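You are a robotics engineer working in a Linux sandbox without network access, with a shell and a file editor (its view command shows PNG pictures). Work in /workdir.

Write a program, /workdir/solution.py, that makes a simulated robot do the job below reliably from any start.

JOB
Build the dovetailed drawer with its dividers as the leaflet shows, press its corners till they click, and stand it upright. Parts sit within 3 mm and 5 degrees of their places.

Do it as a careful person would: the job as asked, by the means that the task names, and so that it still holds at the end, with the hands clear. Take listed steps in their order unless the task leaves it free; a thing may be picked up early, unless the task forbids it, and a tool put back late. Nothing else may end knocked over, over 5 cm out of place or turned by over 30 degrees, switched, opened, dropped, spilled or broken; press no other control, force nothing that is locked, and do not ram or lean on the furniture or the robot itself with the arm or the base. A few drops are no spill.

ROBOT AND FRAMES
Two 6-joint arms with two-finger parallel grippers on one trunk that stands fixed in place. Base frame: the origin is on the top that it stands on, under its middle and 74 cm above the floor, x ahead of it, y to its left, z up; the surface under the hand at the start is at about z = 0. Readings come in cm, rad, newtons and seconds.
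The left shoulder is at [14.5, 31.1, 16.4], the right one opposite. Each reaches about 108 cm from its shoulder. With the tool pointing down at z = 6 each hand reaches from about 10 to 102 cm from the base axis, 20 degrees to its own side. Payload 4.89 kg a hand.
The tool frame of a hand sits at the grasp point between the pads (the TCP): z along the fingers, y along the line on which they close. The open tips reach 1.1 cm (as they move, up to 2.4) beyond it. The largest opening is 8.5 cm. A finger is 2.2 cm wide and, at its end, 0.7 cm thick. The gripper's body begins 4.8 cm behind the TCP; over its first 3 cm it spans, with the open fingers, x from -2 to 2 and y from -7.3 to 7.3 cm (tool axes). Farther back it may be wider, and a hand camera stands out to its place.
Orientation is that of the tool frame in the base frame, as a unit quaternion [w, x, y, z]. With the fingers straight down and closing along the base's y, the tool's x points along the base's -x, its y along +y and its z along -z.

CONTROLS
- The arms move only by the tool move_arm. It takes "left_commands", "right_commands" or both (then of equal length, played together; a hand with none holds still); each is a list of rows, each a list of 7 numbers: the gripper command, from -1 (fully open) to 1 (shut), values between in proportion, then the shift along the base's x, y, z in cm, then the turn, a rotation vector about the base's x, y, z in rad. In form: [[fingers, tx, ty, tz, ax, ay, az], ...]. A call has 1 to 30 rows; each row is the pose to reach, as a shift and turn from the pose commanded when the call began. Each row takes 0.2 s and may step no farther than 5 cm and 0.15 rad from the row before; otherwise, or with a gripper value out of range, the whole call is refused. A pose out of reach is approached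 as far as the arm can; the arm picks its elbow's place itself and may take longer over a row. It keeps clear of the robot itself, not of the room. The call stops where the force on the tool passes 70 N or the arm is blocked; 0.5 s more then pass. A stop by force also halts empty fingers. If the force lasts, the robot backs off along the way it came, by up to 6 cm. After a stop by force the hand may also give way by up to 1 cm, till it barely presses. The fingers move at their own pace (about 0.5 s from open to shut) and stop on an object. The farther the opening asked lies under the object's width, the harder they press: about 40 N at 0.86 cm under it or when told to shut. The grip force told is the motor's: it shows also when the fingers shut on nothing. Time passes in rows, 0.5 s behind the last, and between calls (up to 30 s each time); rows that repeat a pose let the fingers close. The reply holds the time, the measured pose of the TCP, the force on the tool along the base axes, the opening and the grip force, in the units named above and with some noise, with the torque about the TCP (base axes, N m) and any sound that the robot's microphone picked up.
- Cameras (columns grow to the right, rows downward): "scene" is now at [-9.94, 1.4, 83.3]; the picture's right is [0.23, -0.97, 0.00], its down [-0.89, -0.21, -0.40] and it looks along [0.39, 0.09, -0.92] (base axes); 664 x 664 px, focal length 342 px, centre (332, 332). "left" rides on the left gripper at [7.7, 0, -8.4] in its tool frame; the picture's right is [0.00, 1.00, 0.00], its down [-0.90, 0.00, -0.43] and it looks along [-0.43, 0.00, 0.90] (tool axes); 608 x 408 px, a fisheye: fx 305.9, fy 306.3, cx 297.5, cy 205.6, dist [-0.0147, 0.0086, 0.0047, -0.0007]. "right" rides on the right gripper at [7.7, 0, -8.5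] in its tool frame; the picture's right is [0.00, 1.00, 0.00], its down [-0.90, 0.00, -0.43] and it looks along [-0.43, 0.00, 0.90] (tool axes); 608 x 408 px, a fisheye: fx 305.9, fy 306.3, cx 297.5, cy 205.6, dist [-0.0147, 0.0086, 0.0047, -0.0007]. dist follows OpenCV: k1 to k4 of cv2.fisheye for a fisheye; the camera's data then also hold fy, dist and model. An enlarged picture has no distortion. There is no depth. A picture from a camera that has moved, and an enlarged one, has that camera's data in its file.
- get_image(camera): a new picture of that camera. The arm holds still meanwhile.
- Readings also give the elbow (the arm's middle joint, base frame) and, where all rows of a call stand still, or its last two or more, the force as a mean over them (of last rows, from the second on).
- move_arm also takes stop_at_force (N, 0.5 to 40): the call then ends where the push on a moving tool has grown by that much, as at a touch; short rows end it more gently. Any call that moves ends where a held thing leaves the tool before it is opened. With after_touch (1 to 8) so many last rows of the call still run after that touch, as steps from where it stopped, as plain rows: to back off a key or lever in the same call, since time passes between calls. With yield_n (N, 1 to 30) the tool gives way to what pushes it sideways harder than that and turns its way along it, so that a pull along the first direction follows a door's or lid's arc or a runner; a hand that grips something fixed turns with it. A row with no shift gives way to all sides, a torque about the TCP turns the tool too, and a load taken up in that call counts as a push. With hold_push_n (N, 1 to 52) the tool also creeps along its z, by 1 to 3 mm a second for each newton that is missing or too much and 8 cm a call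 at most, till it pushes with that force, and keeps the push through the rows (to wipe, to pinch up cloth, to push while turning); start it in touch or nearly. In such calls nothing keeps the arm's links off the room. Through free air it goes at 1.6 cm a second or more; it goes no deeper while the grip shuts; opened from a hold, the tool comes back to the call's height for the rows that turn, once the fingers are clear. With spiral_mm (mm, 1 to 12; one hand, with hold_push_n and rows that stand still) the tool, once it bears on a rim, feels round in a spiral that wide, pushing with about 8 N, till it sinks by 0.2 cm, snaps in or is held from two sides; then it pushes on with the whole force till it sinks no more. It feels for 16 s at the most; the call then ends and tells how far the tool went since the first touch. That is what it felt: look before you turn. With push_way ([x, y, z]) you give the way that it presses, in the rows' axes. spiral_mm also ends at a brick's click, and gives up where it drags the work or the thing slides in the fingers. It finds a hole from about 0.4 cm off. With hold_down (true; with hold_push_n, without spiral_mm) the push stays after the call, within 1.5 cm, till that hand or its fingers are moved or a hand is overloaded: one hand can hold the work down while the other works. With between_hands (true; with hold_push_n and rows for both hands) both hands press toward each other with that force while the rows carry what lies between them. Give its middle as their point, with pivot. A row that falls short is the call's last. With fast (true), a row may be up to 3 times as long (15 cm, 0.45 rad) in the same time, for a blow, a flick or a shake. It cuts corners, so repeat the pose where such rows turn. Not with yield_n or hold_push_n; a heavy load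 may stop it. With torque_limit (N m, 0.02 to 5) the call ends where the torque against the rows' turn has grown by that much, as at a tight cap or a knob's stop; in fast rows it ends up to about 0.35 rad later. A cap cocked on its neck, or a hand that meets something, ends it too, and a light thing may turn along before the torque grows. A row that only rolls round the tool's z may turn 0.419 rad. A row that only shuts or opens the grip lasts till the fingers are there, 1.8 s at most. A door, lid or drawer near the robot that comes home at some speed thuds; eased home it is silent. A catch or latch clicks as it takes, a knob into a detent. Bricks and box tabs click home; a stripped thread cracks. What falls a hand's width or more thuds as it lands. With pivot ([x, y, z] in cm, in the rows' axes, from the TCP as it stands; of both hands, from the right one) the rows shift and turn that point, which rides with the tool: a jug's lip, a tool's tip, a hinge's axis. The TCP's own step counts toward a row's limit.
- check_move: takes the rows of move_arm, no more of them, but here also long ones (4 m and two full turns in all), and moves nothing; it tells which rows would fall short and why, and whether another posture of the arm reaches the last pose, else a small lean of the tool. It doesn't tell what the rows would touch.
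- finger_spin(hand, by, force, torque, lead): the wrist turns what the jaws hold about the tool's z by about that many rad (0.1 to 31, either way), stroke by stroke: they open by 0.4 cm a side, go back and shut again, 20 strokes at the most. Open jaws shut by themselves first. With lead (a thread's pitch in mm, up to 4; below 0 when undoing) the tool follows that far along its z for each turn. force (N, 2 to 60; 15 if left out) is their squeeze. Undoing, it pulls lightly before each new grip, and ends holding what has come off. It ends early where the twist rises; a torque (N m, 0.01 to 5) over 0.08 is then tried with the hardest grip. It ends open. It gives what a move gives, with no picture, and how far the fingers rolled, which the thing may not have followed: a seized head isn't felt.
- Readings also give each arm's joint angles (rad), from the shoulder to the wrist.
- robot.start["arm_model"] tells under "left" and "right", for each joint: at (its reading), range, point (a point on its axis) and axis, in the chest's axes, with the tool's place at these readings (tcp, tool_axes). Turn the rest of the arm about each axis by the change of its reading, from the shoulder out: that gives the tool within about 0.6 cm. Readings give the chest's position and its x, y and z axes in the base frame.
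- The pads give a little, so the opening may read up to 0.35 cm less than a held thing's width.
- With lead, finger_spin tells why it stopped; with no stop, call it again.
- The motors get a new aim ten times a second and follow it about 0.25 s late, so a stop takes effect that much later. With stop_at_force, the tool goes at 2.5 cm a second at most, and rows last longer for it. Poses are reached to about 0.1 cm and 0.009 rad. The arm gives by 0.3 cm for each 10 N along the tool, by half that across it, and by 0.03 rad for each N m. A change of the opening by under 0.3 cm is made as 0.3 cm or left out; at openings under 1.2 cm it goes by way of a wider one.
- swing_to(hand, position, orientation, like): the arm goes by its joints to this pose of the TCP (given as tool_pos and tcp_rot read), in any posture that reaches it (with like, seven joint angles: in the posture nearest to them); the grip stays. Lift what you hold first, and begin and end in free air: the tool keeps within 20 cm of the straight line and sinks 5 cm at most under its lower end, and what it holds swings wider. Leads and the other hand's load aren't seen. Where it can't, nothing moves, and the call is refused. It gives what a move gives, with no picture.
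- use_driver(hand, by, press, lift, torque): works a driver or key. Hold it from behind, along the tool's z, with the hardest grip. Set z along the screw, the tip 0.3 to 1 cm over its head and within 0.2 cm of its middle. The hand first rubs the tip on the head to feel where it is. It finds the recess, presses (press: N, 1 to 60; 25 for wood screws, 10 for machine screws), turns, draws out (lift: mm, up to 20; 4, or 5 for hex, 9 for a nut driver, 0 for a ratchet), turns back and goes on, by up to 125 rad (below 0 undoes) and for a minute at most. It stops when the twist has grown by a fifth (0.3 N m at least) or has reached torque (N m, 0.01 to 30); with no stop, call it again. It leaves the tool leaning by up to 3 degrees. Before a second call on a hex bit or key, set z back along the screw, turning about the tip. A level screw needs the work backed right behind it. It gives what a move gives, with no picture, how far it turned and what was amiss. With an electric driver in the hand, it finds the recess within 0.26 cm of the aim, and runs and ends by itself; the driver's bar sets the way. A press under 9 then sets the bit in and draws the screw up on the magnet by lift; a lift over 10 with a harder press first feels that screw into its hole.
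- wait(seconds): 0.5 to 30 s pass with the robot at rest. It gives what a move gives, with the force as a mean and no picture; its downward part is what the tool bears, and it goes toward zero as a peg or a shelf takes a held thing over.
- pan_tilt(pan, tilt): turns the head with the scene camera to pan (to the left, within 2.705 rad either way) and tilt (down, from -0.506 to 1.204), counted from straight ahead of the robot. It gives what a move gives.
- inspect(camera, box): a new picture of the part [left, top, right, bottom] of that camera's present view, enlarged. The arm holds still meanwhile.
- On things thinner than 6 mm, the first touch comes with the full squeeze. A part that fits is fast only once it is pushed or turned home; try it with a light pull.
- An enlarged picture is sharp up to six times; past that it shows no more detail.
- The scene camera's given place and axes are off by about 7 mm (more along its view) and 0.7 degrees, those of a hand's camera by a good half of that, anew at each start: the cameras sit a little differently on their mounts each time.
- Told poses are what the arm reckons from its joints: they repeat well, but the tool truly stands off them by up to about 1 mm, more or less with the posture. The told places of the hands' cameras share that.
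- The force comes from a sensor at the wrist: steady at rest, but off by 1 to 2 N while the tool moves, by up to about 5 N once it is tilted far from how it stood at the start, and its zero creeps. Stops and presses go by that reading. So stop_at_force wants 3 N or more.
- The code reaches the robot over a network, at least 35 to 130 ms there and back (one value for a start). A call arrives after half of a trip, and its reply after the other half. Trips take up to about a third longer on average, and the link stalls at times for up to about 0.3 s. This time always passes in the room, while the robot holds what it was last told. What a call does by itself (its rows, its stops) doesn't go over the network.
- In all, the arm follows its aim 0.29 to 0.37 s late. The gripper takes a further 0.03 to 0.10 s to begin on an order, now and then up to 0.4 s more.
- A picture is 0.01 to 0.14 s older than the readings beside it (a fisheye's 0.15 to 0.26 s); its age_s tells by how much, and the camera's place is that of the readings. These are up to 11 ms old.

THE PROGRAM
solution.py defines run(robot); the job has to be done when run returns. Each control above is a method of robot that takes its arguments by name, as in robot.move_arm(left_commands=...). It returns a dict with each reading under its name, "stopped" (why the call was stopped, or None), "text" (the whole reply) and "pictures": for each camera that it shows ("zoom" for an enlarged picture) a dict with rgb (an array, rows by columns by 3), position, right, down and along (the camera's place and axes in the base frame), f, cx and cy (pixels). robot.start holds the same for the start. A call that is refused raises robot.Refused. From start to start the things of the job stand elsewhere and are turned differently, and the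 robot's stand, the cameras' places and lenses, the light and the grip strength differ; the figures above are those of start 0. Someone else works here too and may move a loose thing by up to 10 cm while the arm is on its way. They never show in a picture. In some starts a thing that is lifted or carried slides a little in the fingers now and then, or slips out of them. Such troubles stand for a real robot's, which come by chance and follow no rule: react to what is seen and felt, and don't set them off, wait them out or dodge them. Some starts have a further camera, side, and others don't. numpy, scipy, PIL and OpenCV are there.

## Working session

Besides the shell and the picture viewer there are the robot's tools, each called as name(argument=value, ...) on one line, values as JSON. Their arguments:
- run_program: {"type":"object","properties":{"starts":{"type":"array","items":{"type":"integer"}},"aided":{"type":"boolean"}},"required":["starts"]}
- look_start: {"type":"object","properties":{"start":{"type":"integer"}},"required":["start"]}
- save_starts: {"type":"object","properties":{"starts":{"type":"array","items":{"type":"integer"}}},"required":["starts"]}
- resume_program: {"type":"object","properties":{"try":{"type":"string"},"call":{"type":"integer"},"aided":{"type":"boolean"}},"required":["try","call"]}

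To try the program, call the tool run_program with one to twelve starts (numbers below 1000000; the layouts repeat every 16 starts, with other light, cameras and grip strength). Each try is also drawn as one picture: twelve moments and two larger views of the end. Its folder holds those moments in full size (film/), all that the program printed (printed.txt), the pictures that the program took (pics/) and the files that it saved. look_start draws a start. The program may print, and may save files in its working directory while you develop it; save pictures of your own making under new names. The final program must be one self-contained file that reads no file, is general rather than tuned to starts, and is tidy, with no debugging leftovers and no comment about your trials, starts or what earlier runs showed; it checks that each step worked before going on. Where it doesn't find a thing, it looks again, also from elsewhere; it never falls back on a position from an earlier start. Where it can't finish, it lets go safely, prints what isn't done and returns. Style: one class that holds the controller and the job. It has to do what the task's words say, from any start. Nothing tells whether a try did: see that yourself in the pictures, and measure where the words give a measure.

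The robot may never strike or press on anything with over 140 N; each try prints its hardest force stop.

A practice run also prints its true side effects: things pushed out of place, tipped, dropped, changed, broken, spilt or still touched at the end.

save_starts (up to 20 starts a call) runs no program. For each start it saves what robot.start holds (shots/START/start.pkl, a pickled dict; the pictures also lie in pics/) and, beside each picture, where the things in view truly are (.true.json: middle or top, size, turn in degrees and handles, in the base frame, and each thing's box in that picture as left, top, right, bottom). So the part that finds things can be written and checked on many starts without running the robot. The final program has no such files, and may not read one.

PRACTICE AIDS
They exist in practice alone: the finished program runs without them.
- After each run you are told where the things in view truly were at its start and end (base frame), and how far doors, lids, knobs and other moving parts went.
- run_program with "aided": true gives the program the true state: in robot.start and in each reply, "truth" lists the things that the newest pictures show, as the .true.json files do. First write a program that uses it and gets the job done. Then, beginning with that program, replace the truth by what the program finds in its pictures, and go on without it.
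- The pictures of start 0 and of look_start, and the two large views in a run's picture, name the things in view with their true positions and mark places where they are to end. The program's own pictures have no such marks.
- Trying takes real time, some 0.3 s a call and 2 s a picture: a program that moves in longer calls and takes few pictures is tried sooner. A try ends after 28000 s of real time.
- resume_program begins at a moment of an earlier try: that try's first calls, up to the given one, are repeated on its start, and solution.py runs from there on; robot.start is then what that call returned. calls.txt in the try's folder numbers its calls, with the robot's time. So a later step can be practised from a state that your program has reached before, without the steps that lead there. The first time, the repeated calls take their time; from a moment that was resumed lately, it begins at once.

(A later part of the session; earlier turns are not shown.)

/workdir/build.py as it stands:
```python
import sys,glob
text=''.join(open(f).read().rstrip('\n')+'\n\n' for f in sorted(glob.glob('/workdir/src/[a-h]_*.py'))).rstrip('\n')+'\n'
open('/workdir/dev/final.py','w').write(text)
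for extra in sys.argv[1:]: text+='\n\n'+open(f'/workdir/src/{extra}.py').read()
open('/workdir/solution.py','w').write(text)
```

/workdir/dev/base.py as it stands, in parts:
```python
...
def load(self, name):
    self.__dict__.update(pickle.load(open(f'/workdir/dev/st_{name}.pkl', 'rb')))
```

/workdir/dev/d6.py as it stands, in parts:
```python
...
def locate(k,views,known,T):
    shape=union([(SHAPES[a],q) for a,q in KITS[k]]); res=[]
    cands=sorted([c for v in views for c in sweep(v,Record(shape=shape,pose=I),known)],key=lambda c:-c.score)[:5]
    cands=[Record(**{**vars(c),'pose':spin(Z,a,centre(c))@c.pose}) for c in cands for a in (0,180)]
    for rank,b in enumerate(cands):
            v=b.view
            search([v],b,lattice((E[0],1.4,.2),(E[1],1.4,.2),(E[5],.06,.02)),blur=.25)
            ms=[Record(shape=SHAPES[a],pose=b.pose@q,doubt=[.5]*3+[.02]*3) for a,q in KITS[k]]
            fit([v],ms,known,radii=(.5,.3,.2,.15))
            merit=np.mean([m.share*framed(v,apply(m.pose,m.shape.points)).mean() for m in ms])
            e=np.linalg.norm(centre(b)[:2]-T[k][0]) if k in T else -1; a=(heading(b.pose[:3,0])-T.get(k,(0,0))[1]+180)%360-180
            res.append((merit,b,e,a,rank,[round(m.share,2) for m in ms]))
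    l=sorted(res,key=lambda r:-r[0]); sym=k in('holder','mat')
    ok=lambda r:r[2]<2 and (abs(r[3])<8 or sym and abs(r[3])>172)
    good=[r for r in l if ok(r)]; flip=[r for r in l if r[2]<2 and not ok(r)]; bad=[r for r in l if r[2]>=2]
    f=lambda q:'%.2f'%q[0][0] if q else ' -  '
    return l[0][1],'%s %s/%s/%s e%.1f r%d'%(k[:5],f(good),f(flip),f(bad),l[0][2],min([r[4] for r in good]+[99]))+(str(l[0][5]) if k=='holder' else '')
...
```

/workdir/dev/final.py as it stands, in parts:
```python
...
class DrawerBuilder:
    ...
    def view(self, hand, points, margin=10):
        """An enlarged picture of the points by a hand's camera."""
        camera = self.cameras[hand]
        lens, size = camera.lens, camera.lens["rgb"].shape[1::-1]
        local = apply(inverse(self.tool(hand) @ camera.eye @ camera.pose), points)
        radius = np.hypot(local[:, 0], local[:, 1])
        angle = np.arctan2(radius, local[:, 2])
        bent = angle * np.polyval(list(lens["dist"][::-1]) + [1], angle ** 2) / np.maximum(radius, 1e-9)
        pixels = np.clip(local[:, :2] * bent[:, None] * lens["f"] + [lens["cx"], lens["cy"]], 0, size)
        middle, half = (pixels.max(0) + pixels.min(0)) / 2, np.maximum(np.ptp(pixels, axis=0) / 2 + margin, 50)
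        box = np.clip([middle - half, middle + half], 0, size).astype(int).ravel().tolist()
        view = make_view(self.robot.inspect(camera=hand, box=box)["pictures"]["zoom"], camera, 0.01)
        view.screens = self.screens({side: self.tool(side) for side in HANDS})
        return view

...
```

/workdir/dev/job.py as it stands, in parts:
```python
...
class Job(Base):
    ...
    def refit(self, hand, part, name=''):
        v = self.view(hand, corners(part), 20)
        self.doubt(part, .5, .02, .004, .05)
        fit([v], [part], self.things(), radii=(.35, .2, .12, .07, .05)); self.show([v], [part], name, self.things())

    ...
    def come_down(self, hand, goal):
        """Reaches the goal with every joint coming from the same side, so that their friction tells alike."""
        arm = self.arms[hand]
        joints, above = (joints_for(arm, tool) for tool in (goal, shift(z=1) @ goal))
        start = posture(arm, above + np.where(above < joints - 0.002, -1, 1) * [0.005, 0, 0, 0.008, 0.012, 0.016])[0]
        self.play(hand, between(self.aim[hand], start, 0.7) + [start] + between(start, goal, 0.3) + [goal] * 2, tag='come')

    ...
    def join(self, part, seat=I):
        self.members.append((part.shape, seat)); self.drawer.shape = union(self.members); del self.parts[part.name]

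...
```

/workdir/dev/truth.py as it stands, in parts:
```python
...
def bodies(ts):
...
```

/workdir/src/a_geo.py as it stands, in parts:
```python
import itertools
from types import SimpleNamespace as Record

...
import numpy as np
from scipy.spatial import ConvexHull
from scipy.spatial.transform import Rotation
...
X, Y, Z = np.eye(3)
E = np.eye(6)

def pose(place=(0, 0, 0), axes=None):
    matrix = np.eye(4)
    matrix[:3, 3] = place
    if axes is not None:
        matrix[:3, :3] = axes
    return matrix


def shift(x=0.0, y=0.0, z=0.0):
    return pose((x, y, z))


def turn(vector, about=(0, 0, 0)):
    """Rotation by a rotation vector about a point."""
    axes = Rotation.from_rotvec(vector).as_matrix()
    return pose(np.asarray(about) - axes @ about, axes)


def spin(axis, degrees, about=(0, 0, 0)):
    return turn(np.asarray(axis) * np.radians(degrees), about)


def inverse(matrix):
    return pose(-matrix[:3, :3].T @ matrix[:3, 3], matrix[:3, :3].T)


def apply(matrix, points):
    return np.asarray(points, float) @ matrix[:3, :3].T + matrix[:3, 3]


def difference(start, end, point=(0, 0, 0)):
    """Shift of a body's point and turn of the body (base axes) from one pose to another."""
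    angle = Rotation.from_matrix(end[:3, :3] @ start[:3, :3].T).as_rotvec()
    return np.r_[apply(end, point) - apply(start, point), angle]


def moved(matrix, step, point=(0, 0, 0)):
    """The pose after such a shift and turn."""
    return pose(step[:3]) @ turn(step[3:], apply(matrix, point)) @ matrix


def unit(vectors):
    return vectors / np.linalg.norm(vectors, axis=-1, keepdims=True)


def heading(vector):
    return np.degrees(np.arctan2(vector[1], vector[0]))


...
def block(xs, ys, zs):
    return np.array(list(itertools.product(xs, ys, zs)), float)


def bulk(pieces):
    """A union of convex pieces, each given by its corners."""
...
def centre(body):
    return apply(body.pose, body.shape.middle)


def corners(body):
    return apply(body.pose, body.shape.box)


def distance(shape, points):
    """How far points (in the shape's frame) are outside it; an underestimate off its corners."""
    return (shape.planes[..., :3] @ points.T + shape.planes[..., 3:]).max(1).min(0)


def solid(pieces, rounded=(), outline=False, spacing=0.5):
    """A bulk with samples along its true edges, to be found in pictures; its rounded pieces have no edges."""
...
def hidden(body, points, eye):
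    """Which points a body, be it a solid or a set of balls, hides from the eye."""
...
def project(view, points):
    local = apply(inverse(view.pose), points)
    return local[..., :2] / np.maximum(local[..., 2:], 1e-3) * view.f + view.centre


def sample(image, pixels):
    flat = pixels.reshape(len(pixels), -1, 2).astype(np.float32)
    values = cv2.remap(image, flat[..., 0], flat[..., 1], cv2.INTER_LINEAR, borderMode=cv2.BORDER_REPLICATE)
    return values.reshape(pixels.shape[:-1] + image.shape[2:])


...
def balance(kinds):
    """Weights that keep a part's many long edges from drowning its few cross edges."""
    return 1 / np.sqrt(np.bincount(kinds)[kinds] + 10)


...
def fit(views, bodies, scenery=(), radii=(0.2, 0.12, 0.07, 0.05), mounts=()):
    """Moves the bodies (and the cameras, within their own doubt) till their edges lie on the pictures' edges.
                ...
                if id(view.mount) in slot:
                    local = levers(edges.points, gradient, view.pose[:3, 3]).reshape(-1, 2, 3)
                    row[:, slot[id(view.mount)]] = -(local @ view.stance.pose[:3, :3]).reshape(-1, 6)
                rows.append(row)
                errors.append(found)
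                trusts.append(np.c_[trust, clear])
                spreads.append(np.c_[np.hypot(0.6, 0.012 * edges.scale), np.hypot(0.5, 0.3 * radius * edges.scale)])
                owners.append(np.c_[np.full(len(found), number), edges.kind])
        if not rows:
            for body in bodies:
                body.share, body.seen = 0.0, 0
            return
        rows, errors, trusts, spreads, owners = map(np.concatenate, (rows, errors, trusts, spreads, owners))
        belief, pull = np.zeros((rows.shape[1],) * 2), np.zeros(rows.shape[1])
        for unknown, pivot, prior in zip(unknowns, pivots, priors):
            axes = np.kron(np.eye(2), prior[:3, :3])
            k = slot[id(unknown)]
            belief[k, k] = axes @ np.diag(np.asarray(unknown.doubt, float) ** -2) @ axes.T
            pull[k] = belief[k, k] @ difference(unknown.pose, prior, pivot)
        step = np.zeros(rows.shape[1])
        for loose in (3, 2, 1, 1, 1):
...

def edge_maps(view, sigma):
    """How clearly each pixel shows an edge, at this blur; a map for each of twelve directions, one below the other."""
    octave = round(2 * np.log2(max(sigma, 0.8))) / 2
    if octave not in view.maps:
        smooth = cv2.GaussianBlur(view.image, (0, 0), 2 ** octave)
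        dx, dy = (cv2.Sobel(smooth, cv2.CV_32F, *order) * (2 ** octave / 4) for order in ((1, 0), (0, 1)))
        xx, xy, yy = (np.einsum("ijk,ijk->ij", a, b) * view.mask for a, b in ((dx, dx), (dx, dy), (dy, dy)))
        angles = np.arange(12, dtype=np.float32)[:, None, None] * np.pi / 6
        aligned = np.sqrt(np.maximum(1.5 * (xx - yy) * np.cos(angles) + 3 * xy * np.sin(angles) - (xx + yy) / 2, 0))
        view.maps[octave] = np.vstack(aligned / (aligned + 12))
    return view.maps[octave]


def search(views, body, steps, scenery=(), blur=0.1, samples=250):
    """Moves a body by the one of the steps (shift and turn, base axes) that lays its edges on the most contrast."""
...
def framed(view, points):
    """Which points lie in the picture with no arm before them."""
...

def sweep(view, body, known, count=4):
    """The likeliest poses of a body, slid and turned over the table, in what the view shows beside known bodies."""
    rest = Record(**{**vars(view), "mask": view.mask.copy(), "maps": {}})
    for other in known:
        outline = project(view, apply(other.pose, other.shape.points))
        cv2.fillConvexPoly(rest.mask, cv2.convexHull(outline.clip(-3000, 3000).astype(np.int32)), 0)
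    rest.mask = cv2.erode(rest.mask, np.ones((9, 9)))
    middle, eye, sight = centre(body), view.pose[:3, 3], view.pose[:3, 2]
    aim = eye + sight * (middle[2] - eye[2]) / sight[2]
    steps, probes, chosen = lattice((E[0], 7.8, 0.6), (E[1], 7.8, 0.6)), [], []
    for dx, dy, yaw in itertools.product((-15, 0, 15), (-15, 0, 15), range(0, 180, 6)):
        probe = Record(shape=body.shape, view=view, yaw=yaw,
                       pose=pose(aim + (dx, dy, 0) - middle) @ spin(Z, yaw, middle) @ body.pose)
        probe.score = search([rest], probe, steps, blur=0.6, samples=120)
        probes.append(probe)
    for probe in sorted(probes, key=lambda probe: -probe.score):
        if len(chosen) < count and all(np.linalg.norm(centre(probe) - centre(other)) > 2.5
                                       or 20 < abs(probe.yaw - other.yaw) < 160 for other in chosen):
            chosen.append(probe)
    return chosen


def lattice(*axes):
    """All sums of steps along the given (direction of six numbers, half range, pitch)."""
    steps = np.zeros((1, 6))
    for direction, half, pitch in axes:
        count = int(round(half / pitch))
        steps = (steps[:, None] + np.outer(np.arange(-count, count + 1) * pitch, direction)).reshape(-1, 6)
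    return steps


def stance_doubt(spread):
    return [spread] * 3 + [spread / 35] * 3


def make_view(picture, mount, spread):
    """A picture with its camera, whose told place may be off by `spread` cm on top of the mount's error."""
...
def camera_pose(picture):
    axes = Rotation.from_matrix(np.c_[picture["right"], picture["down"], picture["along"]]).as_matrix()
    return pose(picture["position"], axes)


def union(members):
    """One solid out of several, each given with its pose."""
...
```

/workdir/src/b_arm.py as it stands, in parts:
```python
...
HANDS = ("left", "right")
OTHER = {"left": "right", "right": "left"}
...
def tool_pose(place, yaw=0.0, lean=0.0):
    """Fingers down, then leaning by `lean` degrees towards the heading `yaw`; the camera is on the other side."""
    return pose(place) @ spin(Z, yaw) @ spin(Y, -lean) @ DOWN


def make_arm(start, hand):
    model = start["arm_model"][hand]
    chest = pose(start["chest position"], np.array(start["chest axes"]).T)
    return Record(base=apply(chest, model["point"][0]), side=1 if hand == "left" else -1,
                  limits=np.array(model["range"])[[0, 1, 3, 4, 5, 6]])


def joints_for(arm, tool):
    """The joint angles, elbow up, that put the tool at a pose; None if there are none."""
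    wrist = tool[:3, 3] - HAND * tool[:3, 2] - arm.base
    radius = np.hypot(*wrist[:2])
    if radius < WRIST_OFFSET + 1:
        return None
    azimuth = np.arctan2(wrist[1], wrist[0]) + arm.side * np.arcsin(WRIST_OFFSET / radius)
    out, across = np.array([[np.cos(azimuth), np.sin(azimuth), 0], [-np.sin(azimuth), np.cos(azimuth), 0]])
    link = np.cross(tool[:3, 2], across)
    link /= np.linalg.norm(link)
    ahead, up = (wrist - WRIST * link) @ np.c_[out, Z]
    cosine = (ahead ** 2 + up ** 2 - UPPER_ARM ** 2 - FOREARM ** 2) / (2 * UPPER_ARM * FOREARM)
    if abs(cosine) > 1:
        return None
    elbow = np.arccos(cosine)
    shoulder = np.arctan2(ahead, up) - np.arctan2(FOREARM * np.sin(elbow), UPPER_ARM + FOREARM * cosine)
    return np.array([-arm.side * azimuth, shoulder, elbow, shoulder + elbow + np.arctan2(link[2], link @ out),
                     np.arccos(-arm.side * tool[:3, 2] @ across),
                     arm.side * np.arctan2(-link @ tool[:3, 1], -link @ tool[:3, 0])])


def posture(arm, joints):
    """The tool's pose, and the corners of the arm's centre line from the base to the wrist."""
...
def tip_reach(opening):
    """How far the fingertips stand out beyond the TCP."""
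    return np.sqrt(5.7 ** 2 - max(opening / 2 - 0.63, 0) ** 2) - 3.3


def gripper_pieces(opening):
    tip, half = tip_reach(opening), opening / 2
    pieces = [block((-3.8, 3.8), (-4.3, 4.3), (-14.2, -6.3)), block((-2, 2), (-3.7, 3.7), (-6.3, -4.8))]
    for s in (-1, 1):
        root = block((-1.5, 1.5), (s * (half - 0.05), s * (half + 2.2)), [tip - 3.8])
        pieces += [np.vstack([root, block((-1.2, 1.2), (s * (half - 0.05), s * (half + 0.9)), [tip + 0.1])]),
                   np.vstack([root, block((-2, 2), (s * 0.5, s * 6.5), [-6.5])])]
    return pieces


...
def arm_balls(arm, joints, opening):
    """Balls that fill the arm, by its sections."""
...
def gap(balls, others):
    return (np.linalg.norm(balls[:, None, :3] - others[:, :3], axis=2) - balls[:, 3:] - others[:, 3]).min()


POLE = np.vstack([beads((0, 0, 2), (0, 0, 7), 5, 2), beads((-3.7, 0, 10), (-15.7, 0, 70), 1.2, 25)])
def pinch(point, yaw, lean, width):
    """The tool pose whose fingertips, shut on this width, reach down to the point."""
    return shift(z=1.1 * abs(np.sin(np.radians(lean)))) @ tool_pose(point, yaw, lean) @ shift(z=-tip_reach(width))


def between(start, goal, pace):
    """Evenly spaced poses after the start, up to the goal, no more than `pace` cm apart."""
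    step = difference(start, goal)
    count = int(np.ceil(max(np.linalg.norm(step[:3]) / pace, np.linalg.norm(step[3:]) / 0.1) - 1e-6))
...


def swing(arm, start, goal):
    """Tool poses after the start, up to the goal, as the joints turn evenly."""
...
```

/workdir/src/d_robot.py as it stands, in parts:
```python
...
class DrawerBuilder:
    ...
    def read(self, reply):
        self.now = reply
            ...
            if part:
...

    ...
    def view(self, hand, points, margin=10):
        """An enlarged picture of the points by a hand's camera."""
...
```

```bash
cd /workdir; python3 - <<'E'
p='src/a_geo.py'; s=open(p).read()
s=s.replace("        view.maps[octave] = np.vstack(aligned / (aligned + 12))\n","        aligned /= aligned + 12\n        view.maps[octave] = np.vstack(aligned - aligned.mean(0))\n")
s=s.replace("known, count=4):","known, count=10):")
s=s.replace('''            chosen.append(probe)
    return chosen
''','''            chosen.append(probe)
    for probe in chosen:
        search([rest], probe, lattice((E[0], 4.2, 0.3), (E[1], 4.2, 0.3), (E[5], 0.06, 0.03)), blur=0.35, samples=120)
        probe.score = search([rest], probe, lattice((E[0], 0.4, 0.1), (E[1], 0.4, 0.1), (E[5], 0.03, 0.01)), blur=0.2)
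    return chosen
''')
open(p,'w').write(s)
s=open('dev/d6.py').read()
s=s.replace("            search([v],b,lattice((E[0],1.4,.2),(E[1],1.4,.2),(E[5],.06,.02)),blur=.25)\n","            search([v],b,lattice((E[0],.6,.2),(E[1],.6,.2)),blur=.2)\n").replace("[:5]\n","[:6]\n")
open('dev/d6.py','w').write(s)
E
python3 build.py; cd dev; export OMP_NUM_THREADS=1 OPENBLAS_NUM_THREADS=1; (python3 d6.py 0 1 2 3 4 5 6 7 > /tmp/a.txt & python3 d6.py 8 9 10 11 12 13 14 15 > /tmp/b.txt; wait); cat /tmp/a.txt /tmp/b.txt
```

```text
0 55s left  0.98/0.51/0.64 e0.2 r0 | back 0.93/0.59/0.35 e0.2 r0 | rack 0.76/0.63/0.50 e0.4 r0 | right 0.98/0.74/0.44 e0.4 r0 | front 0.69/0.69/0.32 e0.2 r0 | holde 0.69/ -  /0.34 e0.5 r0[0.47, 0.9]
1 51s left  0.97/0.53/0.71 e0.5 r0 | back 0.96/0.65/0.56 e0.5 r0 | rack 0.63/0.50/0.29 e0.4 r0 | right 0.99/0.73/0.58 e0.6 r0 | front 0.75/0.75/0.39 e0.5 r1 | holde 0.62/ -  /0.21 e0.7 r0[0.58, 0.74]
2 47s left  0.83/0.39/0.69 e0.7 r0 | back 0.96/0.59/0.56 e0.9 r0 | rack 0.78/0.64/0.36 e0.2 r1 | right 0.99/0.78/0.43 e0.8 r0 | front 0.74/0.74/0.32 e0.7 r0 | holde 0.62/ -  /0.26 e0.2 r0[0.5, 0.74]
3 46s left  0.99/0.53/0.69 e0.5 r3 | back 0.98/0.60/0.59 e0.5 r0 | rack 0.67/0.56/ -   e0.3 r0 | right 0.99/0.72/0.48 e0.5 r0 | front 0.80/0.80/0.32 e0.7 r1 | holde 0.57/ -  /0.33 e0.4 r0[0.31, 0.82]
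4 47s left  1.00/0.54/0.58 e0.4 r0 | back 0.76/0.54/0.48 e0.2 r0 | rack 0.74/0.59/0.52 e0.1 r1 | right 0.99/0.72/0.50 e0.1 r0 | front 0.79/0.78/0.26 e0.3 r0 | holde 0.57/ -  /0.20 e0.2 r0[0.38, 0.8]
5 41s left  0.96/0.45/0.63 e0.2 r1 | back 0.95/0.51/0.48 e0.2 r0 | rack 0.74/0.57/0.57 e0.6 r1 | right 0.70/0.61/0.53 e0.1 r0 | front 0.88/0.88/0.31 e0.2 r0 | holde 0.62/ -  /0.25 e0.7 r0[0.45, 0.79]
6 49s left  1.00/0.57/0.44 e0.0 r0 | back 0.97/0.65/0.55 e0.3 r1 | rack 0.39/0.33/0.35 e0.1 r0 | right 0.70/0.57/0.50 e0.2 r1 | front 0.76/0.75/0.33 e0.4 r0 | holde 0.58/ -  /0.30 e0.2 r0[0.29, 0.86]
7 45s left  0.99/0.51/0.69 e0.3 r0 | back 0.95/0.64/0.58 e0.5 r0 | rack 0.30/0.34/0.39 e6.3 r0 | right 0.99/0.69/0.38 e0.3 r1 | front 0.69/0.68/0.32 e0.3 r0 | holde 0.70/ -  /0.24 e0.4 r0[0.5, 0.92]
8 53s left  0.96/0.50/0.61 e0.8 r5 | back 0.98/0.62/0.45 e0.6 r0 | rack 0.61/0.48/0.49 e0.4 r0 | right 0.93/0.74/0.53 e0.4 r0 | front 0.89/0.88/0.33 e0.6 r0 | holde 0.56/ -  /0.31 e0.5 r0[0.42, 0.7]
9 49s left  1.00/0.53/0.63 e0.6 r0 | back 0.97/0.55/0.40 e0.5 r0 | rack 0.75/0.56/0.57 e0.9 r0 | right 0.97/0.80/0.64 e0.5 r1 | front 0.72/0.71/0.40 e0.6 r0 | holde 0.61/ -  /0.44 e0.7 r0[0.35, 0.87]
10 42s left  0.98/0.52/0.69 e1.1 r0 | back 0.94/0.53/0.56 e0.7 r0 | rack 0.78/0.65/0.49 e0.3 r1 | right 0.99/0.74/0.41 e0.8 r1 | front 0.63/0.63/0.38 e0.6 r0 | holde 0.60/ -  /0.33 e0.2 r0[0.48, 0.73]
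11 43s left  0.99/0.56/0.59 e0.3 r1 | back 0.50/0.54/0.38 e1.7 r1 | rack 0.74/0.60/0.52 e0.6 r0 | right 0.99/0.72/0.52 e0.4 r1 | front 0.71/0.68/0.37 e0.5 r1 | holde 0.57/ -  /0.22 e0.7 r0[0.29, 0.86]
12 50s left  0.84/0.30/0.47 e0.7 r3 | back 0.47/0.64/0.49 e1.3 r1 | rack 0.60/0.42/0.41 e0.3 r0 | right 0.99/0.79/0.55 e0.2 r1 | front 0.82/0.82/0.36 e0.3 r1 | holde 0.64/ -  /0.43 e0.3 r0[0.42, 0.87]
13 49s left  0.83/0.37/0.62 e0.4 r9 | back 0.56/0.56/0.38 e1.5 r1 | rack 0.65/0.56/0.46 e0.4 r0 | right 0.96/0.77/0.63 e0.4 r1 | front 0.75/0.75/0.26 e0.4 r0 | holde 0.60/ -  /0.23 e0.5 r0[0.47, 0.74]
14 52s left  0.98/0.52/0.60 e0.4 r0 | back 0.95/0.52/0.56 e0.2 r0 | rack 0.62/0.48/0.36 e0.3 r0 | right 0.98/0.72/ -   e0.3 r0 | front 0.55/0.53/0.26 e0.3 r0 | holde 0.55/ -  /0.28 e0.3 r0[0.34, 0.76]
15 42s left   -  / -  /0.67 e34.5 r99 | back  -  / -  /0.68 e35.9 r99 | rack 0.76/0.65/0.55 e0.3 r0 | right 0.95/0.76/0.61 e0.7 r1 | front 0.82/0.81/0.32 e0.5 r1 | holde 0.55/ -  /0.37 e0.4 r0[0.37, 0.73]
```

```bash
cd /workdir; python3 - <<'E'
p='src/a_geo.py'; s=open(p).read()
s=s.replace("from scipy.spatial import ConvexHull","from scipy import fft\nfrom scipy.spatial import ConvexHull")
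a=s.index("def sweep("); b=s.index("def lattice(")
s=s[:a]+'''def masked(view, known):
    """The view without what it shows of the known bodies."""
    mask = view.mask.copy()
    for body in known:
        outline = project(view, apply(body.pose, body.shape.points))
        cv2.fillConvexPoly(mask, cv2.convexHull(outline.clip(-3000, 3000).astype(np.int32)), 0)
    return Record(**{**vars(view), "mask": cv2.erode(mask, np.ones((9, 9))), "maps": {}})


def sighted(view, height):
    """The point at this height in the middle of the picture."""
    eye, sight = view.pose[:3, 3], view.pose[:3, 2]
    return eye + sight * (height - eye[2]) / sight[2]


def table_grid(view, height, size, pitch):
    xs, ys = sighted(view, 0)[:2, None] + (np.arange(size) - size // 2) * pitch
    return np.stack(np.meshgrid(xs, ys, height, indexing="ij"), -1)[:, :, 0]


def scan(view, body):
    """Likely places and turns (score, middle, yaw) of a low body: its level edges are correlated with those of
    the picture as laid out flat at their height."""
    size, pitch = 256, 0.28
    shape, middle = body.shape, centre(body)
    points, tangents = apply(body.pose, shape.points), shape.tangents @ body.pose[:3, :3].T
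    level = (abs(tangents[:, 2]) < 0.1) & ~hidden(body, points, middle + 45 * Z)
    places = (points - middle) @ [1, 1j, 0]
    weights = (tangents @ [1, 1j, 0]) ** 2 * shape.reach * balance(abs(shape.tangents).argmax(1))
    layers, guesses, grid = [], [], table_grid(view, middle[2], size, pitch)
    for height in np.unique(points[level, 2].round()):
        layer = level & (points[:, 2].round() == height)
        pixels = project(view, table_grid(view, points[layer, 2].mean(), size, pitch))
        plan = cv2.GaussianBlur(sample(view.image, pixels), (0, 0), 0.8)
        field = -((cv2.Sobel(plan, cv2.CV_32F, 0, 1) + 1j * cv2.Sobel(plan, cv2.CV_32F, 1, 0)) ** 2).sum(2)
        field *= sample(view.mask, pixels) / (abs(field) + 30 * np.sqrt(abs(field)) + 1)
        layers.append((layer, fft.fft2(field.astype(np.complex64))))
    for yaw in range(0, 360, 3):
        twist, product = np.exp(1j * np.radians(yaw)), 0
        for layer, spectrum in layers:
            cells, template = places[layer] * twist / pitch, np.zeros((size, size), np.complex64)
            np.add.at(template, (cells.real.round().astype(int), cells.imag.round().astype(int)),
                      weights[layer] * twist ** 2)
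            product = product + spectrum * fft.fft2(template).conj()
        score = fft.ifft2(product).real.copy()
        for _ in range(2):
            i, j = np.unravel_index(score.argmax(), score.shape)
            guesses.append((score[i, j], grid[i, j], yaw))
            cv2.circle(score, (int(j), int(i)), 9, 0, -1)
    return guesses


def sweep(view, body):
    """Likely places and turns (score, middle, yaw) of a tall body, whose looks change from place to place."""
    middle, steps, guesses = centre(body), lattice((E[0], 7.8, 0.6), (E[1], 7.8, 0.6)), []
    for dx, dy, yaw in itertools.product((-15, 0, 15), (-15, 0, 15), range(0, 360, 6)):
        probe = Record(shape=body.shape, pose=slid(body, sighted(view, middle[2]) + (dx, dy, 0), yaw))
        guesses.append((search([view], probe, steps, blur=0.6, samples=120), centre(probe), yaw))
    return guesses


def slid(body, middle, yaw):
    """The body's pose with its middle moved there and turned by so many degrees about the upright."""
    return pose(middle - centre(body)) @ spin(Z, yaw, centre(body)) @ body.pose


def candidates(views, body, known, count=12):
    """The likeliest distinct poses of a body in any of the views, each with its view."""
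    finder = sweep if corners(body)[:, 2].max() > 8 else scan
    guesses = [(*guess, view) for view in views for guess in finder(masked(view, known), body)]
    chosen = []
    for _, middle, yaw, view in sorted(guesses, key=lambda guess: -guess[0]):
        if len(chosen) < count and all(view is not seen or np.linalg.norm(middle - other) > 2.5
                                       or np.cos(np.radians(yaw - angle)) < 0.9 for other, angle, seen in chosen):
            chosen.append((middle, yaw, view))
    return [(slid(body, middle, yaw), view) for middle, yaw, view in chosen]


def green_sheet(view):
    """The outline on the table of the largest green patch in the view; None if there is none."""
    grid = table_grid(view, 0.2, 200, 0.4)
    pixels = project(view, grid)
    red, green, blue = np.moveaxis(sample(view.image, pixels), 2, 0)
    patches = np.uint8((green > 1.2 * red) & (green > 1.03 * blue) & (sample(view.mask, pixels) > 0.5))
    count, labels, stats, _ = cv2.connectedComponentsWithStats(cv2.morphologyEx(patches, cv2.MORPH_OPEN, np.ones((5, 5))))
    large = [label for label in range(1, count) if stats[label, cv2.CC_STAT_AREA] > 300]
    return cv2.convexHull(np.float32(grid[np.isin(labels, large), :2]))[:, 0] if large else None


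'''+s[b:]
s=s.replace("The outline on the table of the largest green patch in the view; None if there is none.","The outline on the table around the large green patches in the view; None if there are none.")
open(p,'w').write(s)
E
cat > src/c_models.py <<'E'
# ---------------------------------------------------------------- the parts
# Drawer frame: x from front to back, y from its underside to its open top, z from its left side to its right.

HEIGHT, WIDTH, INSIDE, THICK = 5.6, 18.9, 9.3, 1.0
GROOVE, GROOVE_DEPTH, PLAY = (0.94, 1.43), 0.42, 0.03
BOTTOM_Y = sum(GROOVE) / 2
DADOS, DADO_WIDTH, SLOTS = (WIDTH / 2 - 2.89, WIDTH / 2 + 2.89), 0.67, (-3.2, 3.2)
FRONT = Record(way=-1, thick=1.4, flare=0.2, tails=((0.82, 2.32), (3.28, 4.78)))
BACK = Record(way=1, thick=1.0, flare=0.19, tails=((0.815, 4.585),))


def side_pieces(outer, inner):
    floor = inner + np.sign(outer - inner) * GROOVE_DEPTH
    xs = (PLAY - INSIDE, INSIDE - PLAY)
    pieces = [block(xs, (0, HEIGHT), (outer, floor)), block(xs, (0, GROOVE[0]), (floor, inner)),
              block(xs, (GROOVE[1], HEIGHT), (floor, inner))]
    for wall in (FRONT, BACK):
        for low, high in wall.tails:
            tip = block([wall.way * (INSIDE + wall.thick)], (low - wall.flare, high + wall.flare), (outer, inner))
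            pieces.append(np.vstack([block([wall.way * xs[1]], (low, high), (outer, inner)), tip]))
    return pieces


def wall_pieces(wall):
    def depth(*values):
        return [wall.way * (INSIDE + value) for value in values]

    zs = (THICK, WIDTH - THICK)
    pieces = [block(depth(GROOVE_DEPTH, wall.thick), (0, HEIGHT), zs), block(depth(0, GROOVE_DEPTH), (0, GROOVE[0]), zs)]
    cuts = [zs[0]] + [z + s * DADO_WIDTH / 2 for z in DADOS for s in (-1, 1)] + [zs[1]]
    pieces += [block(depth(0, GROOVE_DEPTH), (GROOVE[1], HEIGHT), cuts[i:i + 2]) for i in (0, 2, 4)]
    sockets = [(y + s * PLAY, y + s * (PLAY + wall.flare)) for tail in wall.tails for y, s in zip(tail, (-1, 1))]
    cuts = [(0, 0)] + sockets + [(HEIGHT, HEIGHT)]
    for low, high in zip(cuts[::2], cuts[1::2]):
        for root, tip, way in ((zs[0], 0, 1), (zs[1], WIDTH, -1)):
            pieces.append(np.vstack([block(depth(d), (low[k] + ease, high[k] - ease), levels)
                                     for ease, levels in ((0, (root, tip + way * 0.12)), (0.12, [tip]))
                                     for k, d in enumerate((ease, wall.thick - ease))]))
    return pieces


def knob_piece():
    angles = np.arange(8) * np.pi / 4
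    return np.array([[-INSIDE - d, 2.95 + 0.95 * np.cos(a), WIDTH / 2 + 0.95 * np.sin(a)]
                     for a in angles for d in (1.4, 3.0)])


def bottom_pieces():
    def plate(x, z, half):
        return block((-x, x), (BOTTOM_Y - half, BOTTOM_Y + half), (WIDTH / 2 - z, WIDTH / 2 + z))

    return [np.vstack([plate(8.85, 8.4, 0.2), plate(9.08, 8.4, 0.09), plate(9.05, 8.85, 0.08)]),
            np.vstack([plate(9.45, 7.0, 0.2), plate(9.26, 8.4, 0.2), plate(9.65, 7.38, 0.09), plate(9.46, 8.4, 0.09)])]


def divider_pieces(half, slots, solid_half):
    """Own frame: x along it, y across it, z up from its lower edge."""
    def bar(xs, low, high):
        return np.vstack([block(xs, (-0.3, 0.3), (low + 0.1 * (low == 0), high - 0.1 * (high == 3.8))),
                          block(xs, (-0.2, 0.2), (low, high))])

    cuts = [-half] + [x + s * 0.34 for x in slots for s in (-1, 1)] + [half]
    return [bar(cuts[i:i + 2], *(solid_half if i % 2 else (0, 3.8))) for i in range(5)]


def stand_pieces(half, top):
    """A holder for boards that stand along its x."""
    return [block((-7, 7), (-half, half), (0, 1))] + [block((s * 5, s * 6.6), (-half, half), (1, top)) for s in (-1, 1)]


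def make_parts():
    """All things by name, each lying as it does in the kit.  The fingers always close along a part's own y.

    sure: share of its edges that proves it is found; bite: how far below its top the fingertips go;
    seats: its possible poses in the drawer; ready: height above the seat just before it engages;
    keys: points that have to meet; sights: good directions, in its own frame, to watch that from."""
    def sights(x, y, z):
        return unit(block((-x, x), (-y, y), [z]))

    def wall(kind, rounded, place, sure):
        x = kind.way * (INSIDE + kind.thick / 2)
        return Record(shape=solid(wall_pieces(kind), rounded), pose=place @ spin(Y, 90), sure=sure,
                      bite=kind.thick - 0.12, opening=6.8, seats=[SAME], ready=1.4,
                      keys=np.array([(x, HEIGHT / 2, 1), (x, HEIGHT / 2, 6)]), sights=sights(0, 0.9, 0.45))

    def divider(shape, y, seat):
        return Record(shape=shape, pose=shift(0, y, 1), sure=0.55, bite=1.7, opening=2.4, ready=4.6,
                      seats=[seat, seat @ spin(Z, 180)], keys=block(shape.box[[0, -1], 0], [0], [0]),
                      sights=sights(0, 0.8, 0.6), stand="rack")

    long = solid(divider_pieces(9.65, SLOTS, (0, 1.9)))
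    short = solid(divider_pieces(8.4, np.subtract(DADOS, WIDTH / 2), (1.9, 3.8)))
    lengthwise, crosswise = shift(y=BOTTOM_Y + 0.2) @ spin(X, -90), shift(0, BOTTOM_Y + 0.2, WIDTH / 2) @ spin(X, -90)
    parts = {
        "left side": Record(shape=solid(side_pieces(0, THICK)), pose=SAME, sure=0.78, bite=0.88, opening=7.2),
        "back": wall(BACK, [], shift(z=INSIDE + BACK.thick), 0.78),
        "front": wall(FRONT, [knob_piece()], shift(z=-INSIDE), 0.55),
        "bottom": Record(shape=solid(bottom_pieces(), outline=True), pose=shift(0, -BOTTOM_Y, 0.4), sure=0.5, bite=3,
                         opening=4, seats=[SAME, spin(Z, 180, (0, BOTTOM_Y, 0))], ready=17.9, stand="holder",
                         keys=block((-9.4, 9.4), [BOTTOM_Y], [1]), sights=sights(0.62, 0.28, 0.7)),
        "right side": Record(shape=solid(side_pieces(WIDTH, WIDTH - THICK)), pose=shift(z=THICK - WIDTH), sure=0.78,
                             bite=0.88, opening=7.2, seats=[SAME], ready=1.4,
                             keys=block((-10, 10), [HEIGHT / 2], [WIDTH - 0.5]), sights=sights(0, 0.94, 0.34)),
        "first long divider": divider(long, 5.7, shift(z=DADOS[0]) @ lengthwise),
        "second long divider": divider(long, 1.9, shift(z=DADOS[1]) @ lengthwise),
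        "first short divider": divider(short, -1.9, shift(x=SLOTS[0]) @ crosswise @ spin(Z, 90)),
        "second short divider": divider(short, -5.7, shift(x=SLOTS[1]) @ crosswise @ spin(Z, 90)),
        "rack": Record(shape=solid(stand_pieces(8, 2.8)), pose=SAME, sure=0.55, stand="rack"),
        "holder": Record(shape=solid(stand_pieces(4, 3.4)), pose=SAME, sure=0.45, stand="holder"),
        "leaflet": Record(shape=solid([np.vstack([block((-9.65, 9.65), (-21, 21), [0]), block([3.75], (-21, 21), [26.5])])],
                                      spacing=1), pose=SAME, sure=0.5)}
    return {name: Record(**{"name": name, "stand": None, "lost": True, **vars(part)}) for name, part in parts.items()}
E
sed -i 's/^E = np.eye(6)$/E, SAME = np.eye(6), np.eye(4)/' src/a_geo.py; sed -i '1{/^$/d}' src/b_arm.py src/d_robot.py; head -20 src/d_robot.py
```

```text
# ---------------------------------------------------------------- the robot at work


class Trouble(Exception):
    """A step did not go as it should."""


class DrawerBuilder:
    def __init__(self, robot):
        self.robot, self.now = robot, robot.start
        self.arms = {hand: make_arm(robot.start, hand) for hand in HANDS}
        self.aim = {hand: self.tool(hand) for hand in HANDS}
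        self.jaw = {hand: -1.0 for hand in HANDS}
        self.held = {hand: None for hand in HANDS}
        self.cameras = {hand: Record(lens=robot.start["pictures"][hand], pose=np.eye(4), told=np.eye(4),
                                     eye=inverse(self.tool(hand)) @ camera_pose(robot.start["pictures"][hand]),
                                     doubt=[0.4, 0.4, 0.7] + [0.007] * 3) for hand in HANDS}
        self.parts, self.fixtures, self.drawer, self.clicks = {}, [], None, 0

    # ------------------------------------------------------------ moving
```

```bash
cd /workdir; cat > src/d_robot.py <<'E'
# ---------------------------------------------------------------- the robot at work


class Trouble(Exception):
    """A step did not go as it should."""


class DrawerBuilder:
    def __init__(self, robot):
        self.robot, self.now = robot, robot.start
        self.arms = {hand: make_arm(robot.start, hand) for hand in HANDS}
        self.aim = {hand: self.tool(hand) for hand in HANDS}
        self.jaw = {hand: -1.0 for hand in HANDS}
        self.held = {hand: None for hand in HANDS}
        self.cameras = {hand: Record(lens=robot.start["pictures"][hand], pose=SAME, told=SAME,
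                                     eye=inverse(self.tool(hand)) @ camera_pose(robot.start["pictures"][hand]),
                                     doubt=[0.4, 0.4, 0.7] + [0.007] * 3) for hand in HANDS}
        self.parts = make_parts()
        self.drawer = self.parts["left side"]
        self.members = [(self.drawer.shape, SAME)]
        self.unseen = Record(shape=bulk([block((5, 120), (-120, 120), (-1, 20)), block((50, 120), (-120, 120), (0, 28))]),
                             pose=SAME)
        self.mat, self.site, self.clicks = None, None, 0
        self.dice = np.random.default_rng(0)

    # ------------------------------------------------------------ moving

    def tool(self, hand):
        w, x, y, z = self.now[hand + "_tcp_rot"]
        return pose(self.now[hand + "_tool_pos"], Rotation.from_quat([x, y, z, w]).as_matrix())

    def opening(self, hand):
        return self.now[hand + "_gripper_width"]

    def force(self, hand):
        return np.array(self.now.get(hand + "_mean force", self.now[hand + "_force"]))

    def read(self, reply):
        """Takes in a reply: the readings, clicks, and whether a held part is still there."""
        self.now = reply
        self.clicks += str(reply.get("heard")).count("snap")
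        for hand, part in self.held.items():
            if part:
                part.pose = self.tool(hand) @ part.grip
                if "left the tool" in str(reply["stopped"]) or self.opening(hand) < part.width / 2:
                    self.held[hand], part.lost = None, True
                    raise Trouble(f"the {part.name} slipped out of the fingers")

    def play(self, hand, path, guard=None):
        """Runs the tool through the poses; True if a touch of `guard` newtons ended that early."""
        options = {"stop_at_force": guard} if guard else {}
        for k in range(0, len(path), 28):
            stretch = path[k:k + 28]
            rows = [[self.jaw[hand]] + difference(self.aim[hand], tool).tolist() for tool in stretch]
            self.read(self.robot.move_arm(**{hand + "_commands": rows}, **options))
            miss = difference(stretch[-1], self.tool(hand))
            give = 0.05 * np.linalg.norm(self.force(hand))
            short = np.linalg.norm(miss[:3]) > 0.4 + give or np.linalg.norm(miss[3:]) > 0.03 + 0.1 * give
            stopped = self.now["stopped"]
            self.aim[hand] = self.tool(hand) if stopped or short else stretch[-1]
            if guard and stopped:
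                return True
            if stopped or short:
                raise Trouble(f"the {hand} arm did not get through ({stopped or 'out of reach'})")
        return False

    def move(self, hand, goal, pace=1.0, guard=None):
        return self.play(hand, between(self.aim[hand], goal, pace) + [goal] * 2, guard)

    def fingers(self, hand, opening):
        command = float(np.clip(1 - opening / 4.25, -1, 1))
        if command != self.jaw[hand]:
            self.jaw[hand] = command
            self.play(hand, [self.aim[hand]])

    def things(self, *apart):
        return [part for part in self.parts.values() if not part.lost and all(part is not other for other in apart)]

    def sections(self, hand, tool):
        """The balls that fill an arm, by its sections."""
        return vars(arm_balls(self.arms[hand], joints_for(self.arms[hand], tool), self.opening(hand)))

    def arm_body(self, hand, tool):
        """An arm as an obstacle, with the distance that the robot keeps from itself."""
        return Record(balls=np.vstack([balls + [0, 0, 0, 2 if name == "camera" else 4]
                                       for name, balls in self.sections(hand, tool).items()]))

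    def obstacles(self, hand):
        """All that stands in this hand's way, the other arm included."""
        return [self.arm_body(OTHER[hand], self.aim[OTHER[hand]]), self.unseen] + self.things(self.held[hand])

    def room(self, hand, tool, bodies, opening, load=None, handled=(), deft=1):
        """The least gap between the arm, with its tool at this pose, and itself or the bodies.
        The fingers may touch those that are handled, and their gap to the others counts `deft` times."""
        arm = self.arms[hand]
        joints = joints_for(arm, tool)
        if joints is None or (abs(joints - arm.limits.mean(1)) > np.ptp(arm.limits, axis=1) / 2 - 0.06).any():
            return -np.inf
        mine = arm_balls(arm, joints, opening)
        stiff = np.vstack([mine.wrist + [0, 0, 0, 1], mine.camera, mine.palm])
        outer, trunk = np.vstack([mine.fingers, stiff]), np.vstack([mine.root, POLE])
        if (outer[:, 2] - outer[:, 3]).min() < -0.1 or abs(np.cos(joints[4])) > 0.83 or joints[2] < 0.25:
            return -np.inf
        gaps = [gap(np.vstack([mine.wrist, mine.palm, mine.fingers]), trunk).min() - 4,
                gap(mine.camera, np.vstack([trunk, mine.forearm])).min() - 2.2]
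        if load is not None:
            points = apply(tool @ load.grip, load.shape.points[::6])
            outer = np.vstack([outer, np.c_[points, np.zeros(len(points))]])
            gaps += [points[:, 2].min(), gap(outer, trunk).min()]
        outer = np.vstack([outer, mine.forearm])
        weights = np.where(np.arange(len(outer)) < len(mine.fingers), deft, 1)
        return min(gaps + [(clearance(outer, body) * weights).min() for body in bodies]
                   + [clearance(stiff, body).min() for body in handled])

    def route(self, hand, goal, tries=400):
        """Poses that lead to the goal by the joints: detours grow from both ends till they meet."""
        arm, bodies = self.arms[hand], self.obstacles(hand)

        def room(tool):
            return min(self.room(hand, tool, bodies, self.opening(hand), self.held[hand]), tool[2, 3] - 2.4)

        def wanted(tool):
            return min(2.5, *(spare + 0.15 * np.linalg.norm(tool[:3, 3] - place) for place, spare in ends))

        def free(start, end):
            path = swing(arm, start, end)
            return all(room(tool) >= wanted(tool) for offset in (2, 0, 3, 1) for tool in path[offset::4])

        ends = [(tool[:3, 3], room(tool) - 0.3) for tool in (self.aim[hand], goal)]
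        if ends[1][1] < -0.3:
            return None
        trees = [[[joints_for(arm, tool)]] for tool in (self.aim[hand], goal)]
        for attempt in range(tries):
            mine, others = trees[attempt % 2], trees[1 - attempt % 2]
            branch = mine[self.dice.integers(len(mine))]
            if attempt:
                step = self.dice.normal([0, 0, 8, 0, 0, 0], [5, 5, 5, 0.15, 0.15, 0.15]) * self.dice.uniform(0.3, 1.5)
                joints = joints_for(arm, moved(posture(arm, branch[-1])[0], step))
                if joints is None or not free(branch[-1], joints):
                    continue
                branch = branch + [joints]
                mine.append(branch)
            partner = max(others, key=lambda other: posture(arm, other[-1])[0][2, 3] * self.dice.random())
            if free(branch[-1], partner[-1]):
                stops, path = (partner + branch[::-1]) if attempt % 2 else (branch + partner[::-1]), []
                while len(stops) > 1:
                    last = next(k for k in range(len(stops) - 1, 0, -1) if k == 1 or free(stops[0], stops[k]))
                    path += swing(arm, stops[0], stops[last])
                    stops = stops[last:]
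                return path + [goal] * 2
        return None

    def travel(self, hand, goal):
        path = self.route(hand, goal)
        if path is None:
            raise Trouble(f"there is no free way for the {hand} arm")
        self.play(hand, path)

    def parking(self, hand):
        return tool_pose((34, self.arms[hand].side * 60, 35), self.arms[hand].side * 30)

    def park(self, hand):
        if np.linalg.norm(difference(self.aim[hand], self.parking(hand))) > 0.5:
            self.travel(hand, self.parking(hand))
E
cat > src/e_seeing.py <<'E'
    # ------------------------------------------------------------ seeing

    def screens(self, hand, tool):
        """What of the robot may come before this hand's camera, with its tool at this pose."""
        other = OTHER[hand]
        mine, theirs = self.sections(hand, tool), self.sections(other, self.tool(other))
        links = [arm[name] for arm in (mine, theirs) for name in ("root", "forearm", "wrist")] + [theirs["camera"]]
        return [Record(balls=np.vstack(links)), Record(shape=gripper(round(self.opening(hand), 1)), pose=tool),
                Record(shape=gripper(round(self.opening(other), 1)), pose=self.tool(other))]

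    def view(self, hand, points, margin=10):
        """An enlarged picture of the points by a hand's camera."""
        camera = self.cameras[hand]
        lens, size = camera.lens, np.array(camera.lens["rgb"].shape[1::-1])
        local = apply(inverse(self.tool(hand) @ camera.eye @ camera.pose), points)
        radius = np.hypot(local[:, 0], local[:, 1])
        angle = np.arctan2(radius, local[:, 2])
        bent = angle * np.polyval(list(lens["dist"][::-1]) + [1], angle ** 2) / np.maximum(radius, 1e-9)
        pixels = np.clip(local[:, :2] * bent[:, None] * lens["f"] + [lens["cx"], lens["cy"]], 0, size)
        middle, half = (pixels.max(0) + pixels.min(0)) / 2, np.clip(np.ptp(pixels, axis=0) / 2 + margin, 50, 240)
        box = np.clip([middle - half, middle + half], 0, size).astype(int).ravel().tolist()
        view = make_view(self.robot.inspect(camera=hand, box=box)["pictures"]["zoom"], camera, 0.01)
        view.screens = self.screens(hand, self.tool(hand))
        return view

    def vantage(self, hand, spots, sights, ranges, watched=(), sweeps=()):
        """Takes the hand to where its camera sees the spots from near one of the directions `sights`, past all
        but the watched things and clear of the other arm's poses `sweeps`; False if there is no such place."""
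        middle, arm = spots.mean(0), self.arms[hand]
        self.fingers(hand, 8.5)
        bodies = self.obstacles(hand) + [self.arm_body(OTHER[hand], tool) for tool in sweeps]
        mount, present = inverse(self.cameras[hand].eye), joints_for(arm, self.aim[hand])
        rolls, options, choices = [spin(Z, roll) @ spin(X, -9) for roll in range(0, 360, 45)], [], []
        for azimuth, elevation in itertools.product(range(0, 360, 15), (10, 20, 32, 45, 58, 70, 82)):
            axes = spin(Z, azimuth) @ spin(Y, 90 + elevation)
            angle = np.arccos(np.clip(max(sights @ -axes[:3, 2]), -1, 1))
            for far, roll in itertools.product(ranges if angle < 0.7 else (), rolls):
                eye = pose(middle - far * axes[:3, 2]) @ axes @ roll
                joints, local = joints_for(arm, eye @ mount), apply(inverse(eye), spots)
                if joints is not None and (abs(local[:, :2]) < local[:, 2:] * [1.0, 0.65]).all():
                    options.append((angle + far / 50 + 0.06 * abs(joints - present).max(), eye))
        for cost, eye in sorted(options, key=lambda option: option[0]):
            tool = eye @ mount
            if len(choices) < 80 and tool[2, 3] > 6 and self.room(hand, tool, bodies, 8.5) > 2:
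                screens = self.screens(hand, tool) + self.things(*watched)
                choices.append((cost + 2 * np.any([hidden(body, spots, eye[:3, 3]) for body in screens], 0).mean(), tool))
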